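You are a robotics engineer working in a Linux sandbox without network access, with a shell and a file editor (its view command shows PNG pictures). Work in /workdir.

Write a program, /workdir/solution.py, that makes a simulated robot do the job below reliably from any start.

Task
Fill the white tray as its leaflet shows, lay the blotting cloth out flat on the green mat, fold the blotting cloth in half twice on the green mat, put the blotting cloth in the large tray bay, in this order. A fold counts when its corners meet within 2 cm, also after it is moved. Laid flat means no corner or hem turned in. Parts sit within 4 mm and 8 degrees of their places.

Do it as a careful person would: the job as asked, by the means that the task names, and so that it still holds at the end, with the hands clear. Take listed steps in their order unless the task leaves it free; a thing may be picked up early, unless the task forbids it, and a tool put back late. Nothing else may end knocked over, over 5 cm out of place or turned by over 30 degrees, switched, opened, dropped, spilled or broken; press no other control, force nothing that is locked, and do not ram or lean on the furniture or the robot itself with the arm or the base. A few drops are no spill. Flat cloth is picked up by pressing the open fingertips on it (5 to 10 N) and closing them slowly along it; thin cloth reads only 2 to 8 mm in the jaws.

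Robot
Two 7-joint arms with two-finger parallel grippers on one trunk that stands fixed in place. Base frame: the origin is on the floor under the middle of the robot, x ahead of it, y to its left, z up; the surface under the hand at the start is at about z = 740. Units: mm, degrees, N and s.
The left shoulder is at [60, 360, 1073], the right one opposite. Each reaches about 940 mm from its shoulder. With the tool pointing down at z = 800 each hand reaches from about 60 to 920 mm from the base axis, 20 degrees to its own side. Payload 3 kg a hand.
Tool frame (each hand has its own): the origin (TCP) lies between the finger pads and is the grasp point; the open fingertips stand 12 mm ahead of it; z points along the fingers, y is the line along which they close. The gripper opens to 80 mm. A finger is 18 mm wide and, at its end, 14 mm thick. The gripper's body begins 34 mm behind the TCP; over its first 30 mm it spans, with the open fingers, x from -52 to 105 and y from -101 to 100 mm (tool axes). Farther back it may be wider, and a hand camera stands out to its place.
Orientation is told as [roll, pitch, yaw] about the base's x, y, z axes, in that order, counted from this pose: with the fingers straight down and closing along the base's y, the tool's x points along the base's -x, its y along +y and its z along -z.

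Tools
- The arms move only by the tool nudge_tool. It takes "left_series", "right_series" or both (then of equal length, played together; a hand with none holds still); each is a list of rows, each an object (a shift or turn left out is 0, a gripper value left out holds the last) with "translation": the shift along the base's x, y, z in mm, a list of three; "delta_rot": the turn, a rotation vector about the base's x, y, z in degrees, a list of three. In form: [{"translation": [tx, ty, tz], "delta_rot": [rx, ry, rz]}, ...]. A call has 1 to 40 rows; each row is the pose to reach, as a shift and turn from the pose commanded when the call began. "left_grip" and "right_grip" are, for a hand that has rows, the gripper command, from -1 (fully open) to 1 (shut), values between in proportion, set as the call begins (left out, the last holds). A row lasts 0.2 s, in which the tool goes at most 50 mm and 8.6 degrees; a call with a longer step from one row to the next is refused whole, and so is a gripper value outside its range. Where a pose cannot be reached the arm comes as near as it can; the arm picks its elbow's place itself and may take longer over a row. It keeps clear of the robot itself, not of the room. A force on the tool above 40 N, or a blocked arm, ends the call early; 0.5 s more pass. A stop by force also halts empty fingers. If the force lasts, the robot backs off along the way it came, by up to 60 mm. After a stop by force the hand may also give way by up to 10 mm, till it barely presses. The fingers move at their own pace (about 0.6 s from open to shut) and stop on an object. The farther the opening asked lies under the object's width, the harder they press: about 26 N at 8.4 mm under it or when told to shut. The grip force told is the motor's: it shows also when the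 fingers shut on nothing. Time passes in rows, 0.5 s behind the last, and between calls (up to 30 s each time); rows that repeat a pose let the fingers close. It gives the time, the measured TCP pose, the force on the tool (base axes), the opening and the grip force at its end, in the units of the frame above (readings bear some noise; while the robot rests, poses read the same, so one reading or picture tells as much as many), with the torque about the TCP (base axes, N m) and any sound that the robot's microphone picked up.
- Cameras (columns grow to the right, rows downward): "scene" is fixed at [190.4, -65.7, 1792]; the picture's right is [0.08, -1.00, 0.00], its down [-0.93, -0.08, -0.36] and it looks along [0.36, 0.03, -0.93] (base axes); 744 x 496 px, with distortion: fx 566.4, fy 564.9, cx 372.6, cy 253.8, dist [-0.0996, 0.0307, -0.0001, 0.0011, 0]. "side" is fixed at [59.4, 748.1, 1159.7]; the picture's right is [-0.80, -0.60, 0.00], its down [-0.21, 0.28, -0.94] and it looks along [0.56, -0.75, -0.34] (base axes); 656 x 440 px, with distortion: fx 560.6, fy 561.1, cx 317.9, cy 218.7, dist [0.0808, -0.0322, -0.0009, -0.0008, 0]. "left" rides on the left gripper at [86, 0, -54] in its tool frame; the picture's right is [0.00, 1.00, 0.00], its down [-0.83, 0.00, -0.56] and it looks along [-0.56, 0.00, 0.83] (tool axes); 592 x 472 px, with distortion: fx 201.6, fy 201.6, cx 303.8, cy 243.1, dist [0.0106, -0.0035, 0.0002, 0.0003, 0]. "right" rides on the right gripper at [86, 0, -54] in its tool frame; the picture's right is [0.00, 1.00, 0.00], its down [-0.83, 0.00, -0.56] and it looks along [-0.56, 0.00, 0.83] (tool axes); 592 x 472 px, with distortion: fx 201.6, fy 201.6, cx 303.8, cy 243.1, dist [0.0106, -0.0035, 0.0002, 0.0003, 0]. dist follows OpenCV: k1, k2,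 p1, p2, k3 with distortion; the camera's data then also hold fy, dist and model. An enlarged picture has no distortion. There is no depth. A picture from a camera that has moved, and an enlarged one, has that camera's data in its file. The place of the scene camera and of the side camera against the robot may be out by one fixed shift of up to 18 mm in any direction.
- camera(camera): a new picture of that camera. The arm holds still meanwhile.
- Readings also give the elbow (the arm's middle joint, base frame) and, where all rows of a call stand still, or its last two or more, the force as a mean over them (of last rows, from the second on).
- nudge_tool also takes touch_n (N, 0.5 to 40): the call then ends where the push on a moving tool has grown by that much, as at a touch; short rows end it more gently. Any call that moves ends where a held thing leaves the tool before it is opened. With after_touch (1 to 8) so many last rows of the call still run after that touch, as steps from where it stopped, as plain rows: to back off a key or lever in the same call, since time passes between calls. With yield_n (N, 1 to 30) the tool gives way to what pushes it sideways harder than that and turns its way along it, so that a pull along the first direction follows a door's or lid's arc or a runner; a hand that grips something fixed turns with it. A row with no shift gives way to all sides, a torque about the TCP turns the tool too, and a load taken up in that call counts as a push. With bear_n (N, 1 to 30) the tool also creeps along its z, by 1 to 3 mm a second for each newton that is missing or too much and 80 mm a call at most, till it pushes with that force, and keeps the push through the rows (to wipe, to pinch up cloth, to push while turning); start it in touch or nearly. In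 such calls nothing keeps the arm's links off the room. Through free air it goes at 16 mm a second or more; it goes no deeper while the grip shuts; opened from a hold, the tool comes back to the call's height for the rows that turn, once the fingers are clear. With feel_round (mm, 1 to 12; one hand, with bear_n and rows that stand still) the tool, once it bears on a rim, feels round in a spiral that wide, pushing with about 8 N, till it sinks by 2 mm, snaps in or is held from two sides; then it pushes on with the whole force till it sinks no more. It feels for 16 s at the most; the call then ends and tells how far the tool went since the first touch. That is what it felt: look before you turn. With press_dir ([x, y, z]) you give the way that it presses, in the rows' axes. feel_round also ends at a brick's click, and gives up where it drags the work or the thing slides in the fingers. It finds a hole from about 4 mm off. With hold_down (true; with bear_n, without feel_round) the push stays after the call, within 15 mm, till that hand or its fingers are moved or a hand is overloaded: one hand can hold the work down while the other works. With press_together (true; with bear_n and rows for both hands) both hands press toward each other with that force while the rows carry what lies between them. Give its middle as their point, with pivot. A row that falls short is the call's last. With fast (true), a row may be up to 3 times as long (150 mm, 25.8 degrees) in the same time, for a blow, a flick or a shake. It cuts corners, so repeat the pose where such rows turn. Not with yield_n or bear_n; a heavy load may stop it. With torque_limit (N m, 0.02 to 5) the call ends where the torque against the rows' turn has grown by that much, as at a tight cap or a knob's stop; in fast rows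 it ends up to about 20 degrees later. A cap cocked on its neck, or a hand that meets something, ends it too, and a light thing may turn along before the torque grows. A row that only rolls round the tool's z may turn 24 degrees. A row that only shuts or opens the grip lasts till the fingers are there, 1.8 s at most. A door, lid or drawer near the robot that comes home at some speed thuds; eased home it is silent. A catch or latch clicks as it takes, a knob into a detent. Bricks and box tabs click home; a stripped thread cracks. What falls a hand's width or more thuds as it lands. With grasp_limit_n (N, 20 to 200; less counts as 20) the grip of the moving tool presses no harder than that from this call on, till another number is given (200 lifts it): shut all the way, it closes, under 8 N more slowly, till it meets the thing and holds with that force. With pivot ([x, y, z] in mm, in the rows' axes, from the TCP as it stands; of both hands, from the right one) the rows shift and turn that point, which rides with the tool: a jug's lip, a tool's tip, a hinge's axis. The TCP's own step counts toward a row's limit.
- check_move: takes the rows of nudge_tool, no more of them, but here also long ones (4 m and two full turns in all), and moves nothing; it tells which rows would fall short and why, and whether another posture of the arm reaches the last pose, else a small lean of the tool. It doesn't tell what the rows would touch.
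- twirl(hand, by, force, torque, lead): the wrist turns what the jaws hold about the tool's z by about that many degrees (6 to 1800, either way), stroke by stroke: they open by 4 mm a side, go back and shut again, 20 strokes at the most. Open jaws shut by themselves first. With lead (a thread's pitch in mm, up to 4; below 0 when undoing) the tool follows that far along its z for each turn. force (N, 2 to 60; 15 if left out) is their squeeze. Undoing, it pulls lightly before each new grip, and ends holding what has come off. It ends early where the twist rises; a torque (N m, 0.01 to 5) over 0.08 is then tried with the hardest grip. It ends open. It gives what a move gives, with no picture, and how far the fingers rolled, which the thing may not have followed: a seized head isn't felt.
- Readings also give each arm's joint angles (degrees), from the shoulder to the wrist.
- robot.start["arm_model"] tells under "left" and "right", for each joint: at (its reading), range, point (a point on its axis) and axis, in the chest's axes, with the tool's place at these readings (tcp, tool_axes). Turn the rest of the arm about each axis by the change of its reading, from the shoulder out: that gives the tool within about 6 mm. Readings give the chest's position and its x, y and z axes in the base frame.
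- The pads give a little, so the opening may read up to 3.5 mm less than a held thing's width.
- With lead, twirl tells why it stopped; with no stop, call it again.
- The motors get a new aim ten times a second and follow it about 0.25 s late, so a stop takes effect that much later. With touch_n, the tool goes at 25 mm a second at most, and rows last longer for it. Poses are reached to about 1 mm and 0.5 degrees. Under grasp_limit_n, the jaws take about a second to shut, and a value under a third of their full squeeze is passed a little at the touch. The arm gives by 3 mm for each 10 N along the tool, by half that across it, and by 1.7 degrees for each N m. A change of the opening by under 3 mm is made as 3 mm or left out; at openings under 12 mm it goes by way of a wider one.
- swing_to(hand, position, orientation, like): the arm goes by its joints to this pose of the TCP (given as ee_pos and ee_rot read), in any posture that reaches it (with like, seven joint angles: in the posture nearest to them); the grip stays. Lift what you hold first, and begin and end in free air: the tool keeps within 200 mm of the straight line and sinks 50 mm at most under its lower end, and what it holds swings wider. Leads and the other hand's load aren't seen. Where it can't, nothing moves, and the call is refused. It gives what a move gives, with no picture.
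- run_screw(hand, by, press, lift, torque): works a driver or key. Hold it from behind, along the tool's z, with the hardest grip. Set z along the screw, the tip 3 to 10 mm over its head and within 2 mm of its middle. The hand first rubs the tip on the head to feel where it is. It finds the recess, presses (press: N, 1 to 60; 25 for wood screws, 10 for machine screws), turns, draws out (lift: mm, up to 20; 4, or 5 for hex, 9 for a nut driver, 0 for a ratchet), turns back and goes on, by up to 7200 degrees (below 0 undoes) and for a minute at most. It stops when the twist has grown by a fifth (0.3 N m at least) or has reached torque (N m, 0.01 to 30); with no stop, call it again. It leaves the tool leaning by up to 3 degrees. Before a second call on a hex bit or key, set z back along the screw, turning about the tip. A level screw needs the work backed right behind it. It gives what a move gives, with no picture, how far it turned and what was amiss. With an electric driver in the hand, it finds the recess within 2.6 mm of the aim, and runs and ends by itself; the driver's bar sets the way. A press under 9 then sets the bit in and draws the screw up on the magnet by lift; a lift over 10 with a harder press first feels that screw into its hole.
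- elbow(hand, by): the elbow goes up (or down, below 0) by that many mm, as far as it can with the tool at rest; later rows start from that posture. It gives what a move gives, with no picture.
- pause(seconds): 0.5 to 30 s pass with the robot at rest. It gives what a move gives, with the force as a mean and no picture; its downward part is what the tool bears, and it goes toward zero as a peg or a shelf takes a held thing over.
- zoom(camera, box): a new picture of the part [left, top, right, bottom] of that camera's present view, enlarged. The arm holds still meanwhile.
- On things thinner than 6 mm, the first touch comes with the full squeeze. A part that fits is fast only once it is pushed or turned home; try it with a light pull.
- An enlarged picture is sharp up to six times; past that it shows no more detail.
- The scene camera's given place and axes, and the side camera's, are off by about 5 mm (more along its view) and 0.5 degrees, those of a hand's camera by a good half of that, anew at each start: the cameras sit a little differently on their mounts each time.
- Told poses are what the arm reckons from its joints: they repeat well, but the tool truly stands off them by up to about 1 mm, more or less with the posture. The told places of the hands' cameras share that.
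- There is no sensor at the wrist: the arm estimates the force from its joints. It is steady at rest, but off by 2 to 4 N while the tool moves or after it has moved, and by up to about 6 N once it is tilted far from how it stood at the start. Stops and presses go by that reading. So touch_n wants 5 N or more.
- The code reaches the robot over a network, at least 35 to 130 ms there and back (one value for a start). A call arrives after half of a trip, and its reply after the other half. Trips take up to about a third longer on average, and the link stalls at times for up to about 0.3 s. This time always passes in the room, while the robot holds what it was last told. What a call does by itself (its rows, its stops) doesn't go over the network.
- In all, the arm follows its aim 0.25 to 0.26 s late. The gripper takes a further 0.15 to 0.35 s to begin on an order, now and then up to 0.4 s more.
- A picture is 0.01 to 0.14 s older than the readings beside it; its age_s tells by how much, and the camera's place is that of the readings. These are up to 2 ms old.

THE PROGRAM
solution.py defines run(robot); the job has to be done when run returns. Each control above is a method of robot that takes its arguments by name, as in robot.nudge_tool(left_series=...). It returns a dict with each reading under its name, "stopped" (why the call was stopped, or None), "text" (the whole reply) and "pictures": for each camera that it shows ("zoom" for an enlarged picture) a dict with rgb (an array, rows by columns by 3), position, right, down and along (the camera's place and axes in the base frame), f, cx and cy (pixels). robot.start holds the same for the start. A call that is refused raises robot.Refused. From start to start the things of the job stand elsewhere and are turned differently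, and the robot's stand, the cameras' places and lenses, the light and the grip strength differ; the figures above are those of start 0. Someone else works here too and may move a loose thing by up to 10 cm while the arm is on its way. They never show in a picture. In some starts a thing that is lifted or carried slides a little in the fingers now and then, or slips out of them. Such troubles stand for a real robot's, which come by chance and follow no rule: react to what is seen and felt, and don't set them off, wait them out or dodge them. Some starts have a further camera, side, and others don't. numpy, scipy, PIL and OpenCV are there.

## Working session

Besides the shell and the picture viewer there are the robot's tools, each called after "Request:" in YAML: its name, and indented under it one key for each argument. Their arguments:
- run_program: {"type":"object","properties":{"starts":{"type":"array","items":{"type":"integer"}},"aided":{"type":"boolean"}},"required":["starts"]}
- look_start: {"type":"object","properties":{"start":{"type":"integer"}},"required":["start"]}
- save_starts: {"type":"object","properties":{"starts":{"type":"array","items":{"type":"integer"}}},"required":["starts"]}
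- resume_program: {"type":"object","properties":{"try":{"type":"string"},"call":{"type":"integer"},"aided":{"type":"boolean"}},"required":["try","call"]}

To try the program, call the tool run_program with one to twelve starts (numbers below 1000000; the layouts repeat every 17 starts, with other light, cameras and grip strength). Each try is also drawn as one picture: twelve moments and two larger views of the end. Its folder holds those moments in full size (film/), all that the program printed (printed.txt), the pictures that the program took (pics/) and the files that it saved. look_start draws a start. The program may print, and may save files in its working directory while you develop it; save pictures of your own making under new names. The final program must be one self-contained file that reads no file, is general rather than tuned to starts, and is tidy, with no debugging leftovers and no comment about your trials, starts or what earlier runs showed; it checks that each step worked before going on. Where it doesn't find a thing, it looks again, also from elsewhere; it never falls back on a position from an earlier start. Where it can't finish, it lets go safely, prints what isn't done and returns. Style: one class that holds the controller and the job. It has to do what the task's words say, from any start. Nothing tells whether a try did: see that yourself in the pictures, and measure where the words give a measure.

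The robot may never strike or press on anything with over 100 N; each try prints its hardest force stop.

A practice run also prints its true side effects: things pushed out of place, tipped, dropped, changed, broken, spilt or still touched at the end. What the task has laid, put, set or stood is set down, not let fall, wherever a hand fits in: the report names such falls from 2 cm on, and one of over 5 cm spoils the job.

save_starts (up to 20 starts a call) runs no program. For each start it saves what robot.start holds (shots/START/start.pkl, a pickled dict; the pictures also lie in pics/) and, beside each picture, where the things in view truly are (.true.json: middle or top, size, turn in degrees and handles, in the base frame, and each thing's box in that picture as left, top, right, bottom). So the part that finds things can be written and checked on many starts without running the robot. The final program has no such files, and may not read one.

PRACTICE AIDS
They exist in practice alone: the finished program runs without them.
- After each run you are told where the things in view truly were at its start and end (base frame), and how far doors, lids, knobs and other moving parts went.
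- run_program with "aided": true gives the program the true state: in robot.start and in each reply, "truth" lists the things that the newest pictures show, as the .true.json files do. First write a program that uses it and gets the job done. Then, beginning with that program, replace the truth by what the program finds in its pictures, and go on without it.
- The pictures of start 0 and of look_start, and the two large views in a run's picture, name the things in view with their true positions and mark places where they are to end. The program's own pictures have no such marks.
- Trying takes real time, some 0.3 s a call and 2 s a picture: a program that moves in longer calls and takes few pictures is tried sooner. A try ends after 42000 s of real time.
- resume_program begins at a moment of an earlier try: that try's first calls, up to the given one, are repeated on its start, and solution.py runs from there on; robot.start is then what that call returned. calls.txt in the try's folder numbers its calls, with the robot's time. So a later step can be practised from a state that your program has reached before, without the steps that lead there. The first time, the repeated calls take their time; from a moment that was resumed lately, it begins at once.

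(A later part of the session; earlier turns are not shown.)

View /tmp/m.png

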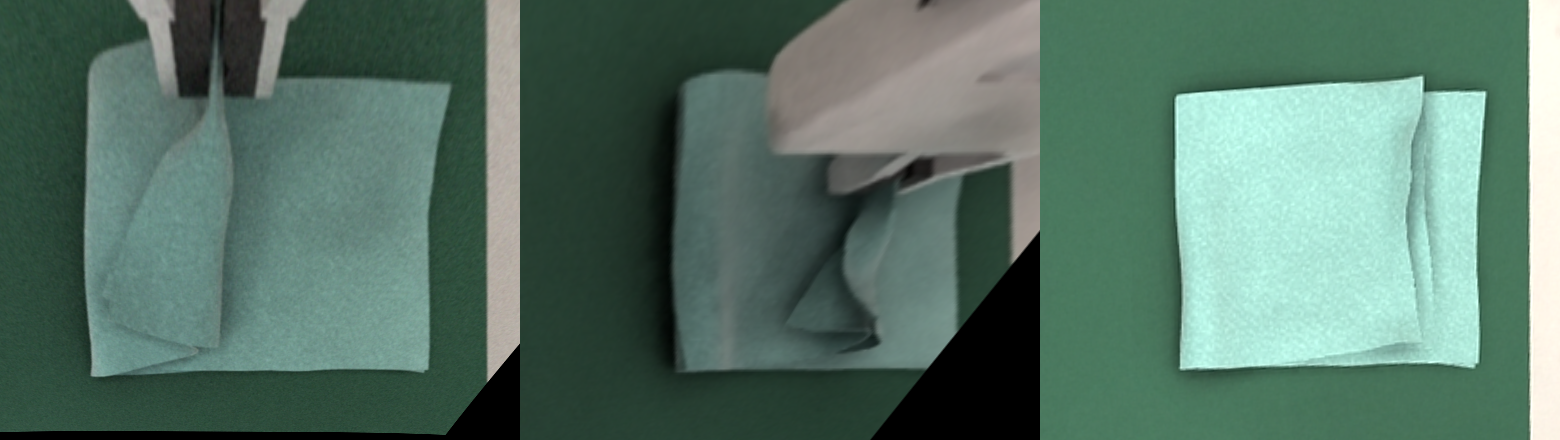

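```bash
cd /workdir; wc -l dev/*.py; cat dev/mk.sh
```

```text
    41 dev/base.py
    35 dev/edge.py
    10 dev/emb.py
    41 dev/kin.py
    30 dev/lv.py
    38 dev/meas1.py
    35 dev/meas2.py
    11 dev/mont.py
     7 dev/off.py
     6 dev/offp.py
    36 dev/offv.py
   212 dev/old_p5.py
    88 dev/p0_head.py
   114 dev/p1_shapes.py
   140 dev/p2_motion.py
   267 dev/p3_vision.py
   192 dev/p4_look.py
   263 dev/p5_cloth.py
   266 dev/p6_parts.py
    10 dev/p7_main.py
    52 dev/t_aid.py
    25 dev/t_butt.py
    18 dev/t_cal.py
    93 dev/t_cloth1.py
    79 dev/t_cloth2.py
   131 dev/t_cloth3.py
    45 dev/t_dry.py
     5 dev/t_emb.py
    29 dev/t_f2.py
    37 dev/t_f3.py
    35 dev/t_f4.py
     8 dev/t_fill.py
    28 dev/t_fold.py
    25 dev/t_fold2.py
    17 dev/t_head.py
    36 dev/t_head2.py
    35 dev/t_log.py
    26 dev/t_pack.py
    15 dev/t_pinch.py
    16 dev/t_pinch2.py
    41 dev/t_r1.py
     8 dev/t_r2.py
     6 dev/tail.py
     6 dev/truth.py
  2658 total
#!/bin/bash
# mk.sh [test file]: build solution.py; the test file is appended inside the class (overrides)
cd /workdir/dev
{ cat p0_head.py p1_shapes.py p3_vision.py; echo 'class Job:'; cat p2_motion.py p4_look.py p6_parts.py p5_cloth.py p7_main.py; [ -n "$1" ] && cat t_log.py t_emb.py ../$1; printf '\n\ndef run(robot):\n    Job(robot).run()\n'; } > ../solution.py
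cd ..; python3 -m py_compile solution.py && wc -l solution.py
```

```bash
cd /workdir; cat dev/p0_head.py dev/p5_cloth.py
```

```text
"""Fill the build-up tray, lay the blotting cloth flat, fold it twice and put it in the tray."""
from contextlib import suppress
from functools import partial
from itertools import product

import cv2
import numpy as np
from scipy.optimize import least_squares
from scipy.spatial.transform import Rotation

# Units: mm, degrees, N. A pose is a pair (position, rotation matrix) in the base frame.
HANDS = ("left", "right")
UP = np.array([0.0, 0.0, 1.0])
DOWN = np.diag([-1.0, 1.0, -1.0])   # tool axes with the fingers straight down
BENCH = 740.0                       # height of the bench top
TIP = 12.3                          # fingertips ahead of the TCP

# Arm: wrist centre behind and beside the TCP, its reach, and the middle of the hand's roll range.
WRIST_BACK, WRIST_SIDE, WRIST_REACH = 207.0, 88.0, 712.0
ROLL_MIDDLE = {"left": -45.0, "right": 45.0}
ROLL_SPAN = 150.0
PARK = {"left": (290.0, 600.0, 1060.0), "right": (290.0, -660.0, 1060.0)}

# Cloth: its side, the jaws' opening for a pinch, and how far from a side edge the pinch is made.
CLOTH, PINCH, PINCH_SIDE = 270.0, 38.0, 14.0
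END_PINCH = 46.0                    # opening for taking two layers at a strip's end
END_SHARE = 0.62                    # where that is done, from the strip's open edge to its crease
CORNER_DEPTH = 24.0                 # how far from its open corner the folded cloth is taken


class Unfinished(Exception):
    """A step could not be done."""


def other(hand):
    return HANDS[hand == "left"]


def unit(v):
    v = np.asarray(v, float)
    return v / np.linalg.norm(v)


def norm(v):
    return float(np.linalg.norm(v))


def turn(vector):
    """Rotation matrix of a rotation vector in degrees."""
    return Rotation.from_rotvec(np.radians(vector)).as_matrix()


def turn_vector(rot):
    return np.degrees(Rotation.from_matrix(rot).as_rotvec())


def wrap(angle, period=360.0):
    return (angle + period / 2) % period - period / 2


def heading(v):
    return float(np.degrees(np.arctan2(v[1], v[0])))


def toward(angle):
    return np.array([np.cos(np.radians(angle)), np.sin(np.radians(angle)), 0.0])


def at_height(point, z):
    return np.array([point[0], point[1], z], float)


def ease(t):
    return t * t * (3 - 2 * t)


def tool_rot(yaw, lean=(0.0, 0.0)):
    """Tool axes for a yaw and a lean (degrees by which the fingers point toward +x and +y)."""
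    return turn([lean[1], -lean[0], 0.0]) @ turn(UP * yaw) @ DOWN


def yaw_and_lean(rot):
    """Inverse of tool_rot."""
    z = rot[:, 2]
    side = max(np.hypot(z[0], z[1]), 1e-9)
    lean = z[:2] / side * np.degrees(np.arctan2(side, -z[2]))
    return heading(-(turn([lean[1], -lean[0], 0.0]).T @ rot)[:, 0]), lean


    # ---------------------------------------------------------------- holding cloth

    def tips(self, hand, point, yaw, opening=0.0, lean=(0.0, 0.0)):
        """The pose that puts the fingertips at a point, leaning outward if the reach demands it."""
        rot = self.leaned(hand, point + UP * TIP, yaw, lean, spare=8.0)[1]
        tcp = point - TIP * rot[:, 2]
        return tcp + UP * (point[2] - lowest((tcp, rot), opening)[0]), rot

    def level_tips(self, hand, point, yaw, opening):
        """As tips, but with both fingertips at one height: the hand leans only across its jaws."""
        for pitch in sorted(range(-30, 31, 2), key=abs):
            rot = tool_rot(yaw, pitch * toward(yaw)[:2])
            tcp = point - TIP * rot[:, 2]
            pose = tcp + UP * (point[2] - lowest((tcp, rot), opening)[0]), rot
            if self.spare_reach(hand, pose) > 4:
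                break
        return pose

    def press_on_cloth(self, poses, opening, depth):
        """Bring open fingertips over their poses, see that the cloth is still there, and press them down."""
        for hand, (point, rot) in poses.items():
            if not self.travel({hand: (point + UP * 24, rot)}, opening=opening):
                raise Unfinished("the hands did not get to the cloth")
        for hand in poses:
            self.check_cloth(hand)
        self.move({h: (point - UP * depth, rot) for h, (point, rot) in poses.items()}, step=7)

    def shut_on_cloth(self, hands):
        self.grip(hands, 0)
        self.grip(hands, 0)
        if not self.holds_cloth(hands):
            raise Unfinished("the cloth was not caught")

    def pinch_line(self, right, left):
        """Pinch one layer of cloth with both hands, near the ends of a line across it."""
        along = unit(left - right)
        poses = {"right": self.level_tips("right", right + along * PINCH_SIDE, heading(along), PINCH),
                 "left": self.level_tips("left", left - along * PINCH_SIDE, heading(-along), PINCH)}
        self.press_on_cloth(poses, PINCH, 3.5)
        self.shut_on_cloth(HANDS)

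    def holds_cloth(self, hands):
        return all(self.width(hand) > 0.8 for hand in hands)

    def carry_cloth(self, steps):
        """Lead the hands through poses, step by step, and check that they still hold the cloth."""
        hands = list(steps[0])
        self.play({h: [step[h] for step in steps] for h in hands})
        if not self.holds_cloth(hands):
            raise Unfinished("the cloth left the fingers")
        if any(norm(self.pose(h)[0] - steps[-1][h][0]) > 8 for h in hands):
            raise Unfinished("the arms could not follow the cloth's way")

    def pair(self, middle, angle, span, lean=(0.0, 0.0)):
        """Both hands on a level line of that heading, the left one ahead, their cameras outward."""
        half = toward(angle) * span / 2
        return {"left": self.tips("left", middle + half, angle + 180),
                "right": self.tips("right", middle - half, angle, lean=lean)}

    @staticmethod
    def laying_way(hang, drag, last):
        """Way (ahead, up) of the fingertips that lays down cloth hanging from them, its far end at 0.

        The end touches down earlier and is dragged to its place, which keeps its hem from turning in.
        """
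        count = int((hang + drag) / 10)
        way = [(-drag - 20, hang + 48), (-drag - 16, hang + 34), (-drag - 9, hang + 21)]
        return way + [((hang + 4) * k - drag * (1 - k) ** 2, last + (hang + 12 - last) * (1 - k))
                      for k in np.arange(count + 1) / count]

    # ---------------------------------------------------------------- laying the cloth out

    def cloth_place(self):
        """Middle of the flat cloth on the mat: at easy reach, and as far left as the tray allows."""
        mat = self.things["mat"]
        tray = local(mat, carry(self.things["tray"], SOLIDS["tray"]))
        left = np.clip(tray[:, 1].min() - 32, CLOTH + 8 - MAT_SIZE[1] / 2, MAT_SIZE[1] / 2 - 15)
        room = (MAT_SIZE[0] - CLOTH) / 2 - 16
        return carry(mat, [np.clip(500 - mat[0][0], -room, room), left - CLOTH / 2, 0])

    def lay_out(self, right, left):
        """Lift the cloth by the edge between two corners and lay it on the mat, away from the robot."""
        angle = heading(left - right)
        inward = toward(angle + 90) * (PINCH / 2 + 5)
        self.pinch_line(right + inward, left + inward)
        hang, span = CLOTH - PINCH - 5, CLOTH - 2 * PINCH_SIDE + 2
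        held = {h: at_height(carry(self.aim[h], [0, 0, TIP]), BENCH + 6) for h in HANDS}
        first_span, forward = norm(held["left"] - held["right"]), max(0.0, 510 - held["right"][0])
        lean, steps = np.array([5, 18]) * (angle < 45), []
        for k in ease(np.arange(1, 25) / 24):
            turned, width = angle + (90 - angle) * k, first_span + (span - first_span) * min(1, 3 * k)
            middle = held["right"] + toward(turned) * width / 2 + [forward * k, 0, (hang + 85) * k]
            steps.append(self.pair(middle, turned, width, lean * min(1, 6 * k, 2 - 2 * k)))
        self.carry_cloth(steps)
        self.raise_elbows()
        ahead, beside = self.things["mat"][1].T[:2]
        square, touch = heading(beside), self.cloth_place() - ahead * CLOTH / 2
        way = [touch + ahead * s + UP * z for s, z in self.laying_way(hang, min(100.0, touch[0] - 290), 11)]
        over = at_height(way[0], middle[2])
        self.carry_cloth([self.pair(middle + (over - middle) * [k ** 2, k, k], 90 + (square - 90) * k, span)
                          for k in ease(np.arange(1, 25) / 24)])
        self.raise_elbows()
        self.carry_cloth([self.pair(point, square, span) for point in [(over + way[0]) / 2] + way])
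        self.shift(HANDS, -ahead * 6 - UP * 12, 4)
        for opening in (14, 28, 42):
            self.shift(HANDS, -ahead * 7, 3.5, opening=opening)
        self.move({h: (self.aim[h][0] + ahead * 48 + beside * out, self.aim[h][1])
                   for h, out in zip(HANDS, (4, -4))}, 6)
        self.shift(HANDS, UP * 50, 15)

    # ---------------------------------------------------------------- folding

    @staticmethod
    def end_grasp(edge, along, tilt=1.2):
        """The pose that takes both layers at a strip's end: one finger on them, one on the mat beyond."""
        return edge + along * (END_PINCH / 2 - 4) + UP * TIP, tool_rot(heading(along) + 90, along[:2] * tilt)

    def strip_place(self, middle, beside):
        """Where the middle of the strip's open edge is to lie, so that a hand fits at its left end."""
        mat, ahead, points = self.things["mat"], np.cross(beside, UP), self.obstacles()
        nearest = max(410.0, mat[0][0] - MAT_SIZE[0] / 2 + 55)

        def cost(place):
            left, right = place + beside * (CLOTH / 2 + 4), place - beside * (CLOTH / 2 + 4)
            gap = min(beyond_tray(self.things["tray"], line(left, left + ahead * CLOTH / 2)[:, :3]).min() - 3,
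                      clearance(self.end_grasp(left + ahead * CLOTH / 2 * END_SHARE, -beside), END_PINCH, points))
            over = -MAT_SIZE[1] / 2 - local(mat, right)[1]
            return (5 * max(0, 6 - gap) + max(0, over + 25) * 0.3 + max(0, over + 8)
                    + 0.05 * abs((place - middle) @ beside) + 0.08 * abs(place[0] - nearest - 10))

        return min((middle + ahead * (x - middle[0]) + beside * y
                    for x in nearest + np.arange(-20, 51, 10) for y in range(-40, 31, 2)), key=cost)

    def fold_across(self):
        """First fold: both hands lift the cloth's middle line and lay it down away from the robot."""
        near_left, near_right, far_right, far_left = self.corners(self.cloth)
        left, right = (near_left + far_left) / 2, (near_right + far_right) / 2
        angle = heading(left - right)
        left, right = self.edge_point(left, toward(angle)), self.edge_point(right, -toward(angle))
        self.pinch_line(right, left)
        middle, span = (left + right) / 2, norm(left - right) - 2 * PINCH_SIDE
        hang, (ahead, beside) = (CLOTH - PINCH) / 2, self.things["mat"][1].T[:2]
        place, square = self.strip_place(middle, beside), heading(beside)
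        way = [place + ahead * s + UP * z for s, z in self.laying_way(hang, 20, 9) + [(hang + 10, 6)]]
        rise = way[0] - middle
        self.carry_cloth([self.pair(middle + rise * [k ** 3, k ** 3, k] + UP * 6 * (1 - k),
                                    angle + (square - angle) * k ** 3, span) for k in ease(np.arange(1, 15) / 14)]
                         + [self.pair(point, square, span) for point in way])
        self.grip(HANDS, 24, 3)
        self.move({h: [(self.aim[h][0] + ahead * s + UP * z, self.aim[h][1]) for s, z in ((18, 8), (30, 45))]
                   for h in HANDS}, 12)

    def load(self, hand):
        """Force and torque on a hand at rest."""
        self.play({hand: [self.aim[hand]] * 3})
        return np.r_[self.state[hand + "_wrist_force"], self.state[hand + "_ft_torque"]]

    def take_end(self, hand, edge, along):
        """Take both layers at the strip's end: the finger on the mat pushes them against the other."""
        tilt = 1.2
        self.press_on_cloth({hand: self.end_grasp(edge, along)}, END_PINCH, -12)
        for _ in range(4):
            point, rot = self.end_grasp(edge, along, tilt)
            self.move({hand: [(point + UP * 12, rot), (point + UP * 5, rot)]}, 6)
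            free = self.load(hand)
            self.move({hand: (point - UP * 5, rot)}, 5)
            load = self.load(hand) - free
            lever = 1000 * np.cross(along, UP) @ load[3:] / max(load[2], 8.0)
            print('lever', round(lever), round(load[2]))
            if -16 < lever < 7:
                break
            tilt = np.clip(tilt + 0.025 * (lever + 4), 0.5, 2.4)
        self.play({hand: [(point - UP * 5 + along * (END_PINCH / 2 - 2) * k, rot) for k in (0.1, 0.45, 0.8, 1, 1, 1)]},
                  0, grasp_limit_n=40)
        self.shut_on_cloth([hand])

    def unroll(self, hand, pin, along):
        """Hold the folded cloth down with one finger while the other smooths its hem out."""
        rot = tool_rot(heading(along) + 90, along[:2] * 4)
        outward, point = rot[:, 1] * np.sign(rot[:, 1] @ along), pin - TIP * rot[:, 2]
        self.move({hand: (point + UP * 50, rot)}, 20, opening=0)
        self.move({hand: [(point + UP * 16, rot), (point, rot)]}, 8)
        for opening in range(16, 81, 16):
            self.move({hand: (point + outward * opening / 2, rot)}, 4, opening=opening)
        self.shift([hand], UP * 50, 12)

    def fold_over(self):
        """Second fold: the right hand lays the strip's left end on its right end, the left hand watching."""
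        near_left, near_right, far_right, far_left = self.corners(self.cloth)
        along = unit(near_right + far_right - near_left - far_left)

        def ends(share):
            return (self.edge_point(near_left + (far_left - near_left) * share, -along),
                    self.edge_point(near_right + (far_right - near_right) * share, along))

        def lead(*way):
            goals = [self.tips("right", left + unit(right - left) * s + UP * z, heading(along) + 90) for s, z in way]
            self.carry_cloth([{"right": pose} for pose in self.route("right", goals, 10)])

        (left, right), (first, last) = ends(END_SHARE), ends(0.2)
        start, stop = END_PINCH - 6, norm(right - left) - END_PINCH - 4
        self.take_end("right", left, along)
        print('w', self.width("right"))
        lead((start + 3, 14), (start + 18, 28), (start + 36, 41), (start + 58, 45), (stop - 45, 45))
        slid = cloth_end(self.look("right"), last + UP * 2, along, 30)
        stop += slid
        lead((stop - 22, 36), (stop - 8, 18), (stop, 8))
        crease = (first + last) / 2 + along * slid
        self.travel({"left": self.tips("left", crease + [40, 110, 150], 0)}, opening=80)
        for _ in range(2):
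            short = 2 * cloth_end(self.look("left"), crease + UP * 4, -along, 60) + 3
            print('slid', slid, 'short', short)
            if abs(short) < 3 or short > 50:
                break
            stop += max(short, -12)
            lead((stop, 8))
        self.park(["left"])
        self.shift(["right"], -UP * 6, 3)
        for opening in (16, 32, 48):
            self.shift(["right"], along * 8, 4, opening=opening)
        self.shift(["right"], UP * 50, 12)
        for share in (0.68, 0.28):
            self.unroll("right", ends(share)[1] + along * (slid - 92) + UP * 0.5, along)

    # ---------------------------------------------------------------- putting the cloth away

    def way_into_bay(self, hand, yaw):
        """The heading at which to lay the packet in the bay, where it first touches, and where the hand ends."""
        tray, options = self.things["tray"], []
        bay, parts = carry(tray, [*BAY, TRAY_FLOOR]), self.obstacles("tray")
        for angle in heading(tray[1][:, 0]) + np.array([45, 135, 225, 315]):
            touch, end = bay + toward(angle) * 100, bay - toward(angle) * (95 - CORNER_DEPTH)
            pose = self.tips(hand, end + UP * 6, angle)
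            options.append((abs(wrap(angle - yaw)) + 10 * max(0, abs(self.roll(hand, end, angle)) - 130)
                            + 30 * norm(yaw_and_lean(pose[1])[1])
                            + 50 * max(0, 8 - clearance(pose, 64, parts)), angle, touch, end))
        return min(options, key=lambda option: option[0])[1:]

    def put_away(self):
        """Take the packet by its open corner, where all four layers end, and lay it in the bay."""
        hand, hang = "right", 170.0
        _, corner, _, opposite = self.corners(self.cloth)
        inward = unit(opposite - corner)
        yaw, spot = heading(inward), corner + inward * CORNER_DEPTH
        self.press_on_cloth({hand: (spot + UP * TIP, tool_rot(yaw))}, 80, 1)
        self.shut_on_cloth([hand])
        self.carry_cloth([{hand: self.tips(hand, spot + inward * 80 * k * k + UP * (4 + (hang + 75) * k), yaw)}
                          for k in ease(np.arange(1, 17) / 16)])
        for _ in range(3):
            angle, touch, end = self.way_into_bay(hand, yaw)
            over = self.tips(hand, at_height(touch, BENCH + hang + 79), angle)
            self.carry_cloth([{hand: pose} for pose in self.between(hand, self.aim[hand], over, ease(np.arange(1, 21) / 20))])
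            if self.still_there(self.look(hand), "tray"):
                break
        way = [touch + UP * (hang + z) for z in (65, 45, 28, 20)]
        way += [touch + (end - touch) * k + UP * (6 + (hang + 14) * (1 - k) ** 1.25) for k in np.arange(1, 21) / 20]
        self.carry_cloth([{hand: self.tips(hand, point, angle)} for point in way])
        self.grip([hand], 64, 4)
        self.shift([hand], UP * 45, 15)
        self.grip([hand], 0)
        self.move({hand: [self.tips(hand, end + toward(angle) * s + UP * z, angle)
                          for s, z in ((50, 40), (50, 7), (-22, 6), (-22, 50))]}, 8)
```

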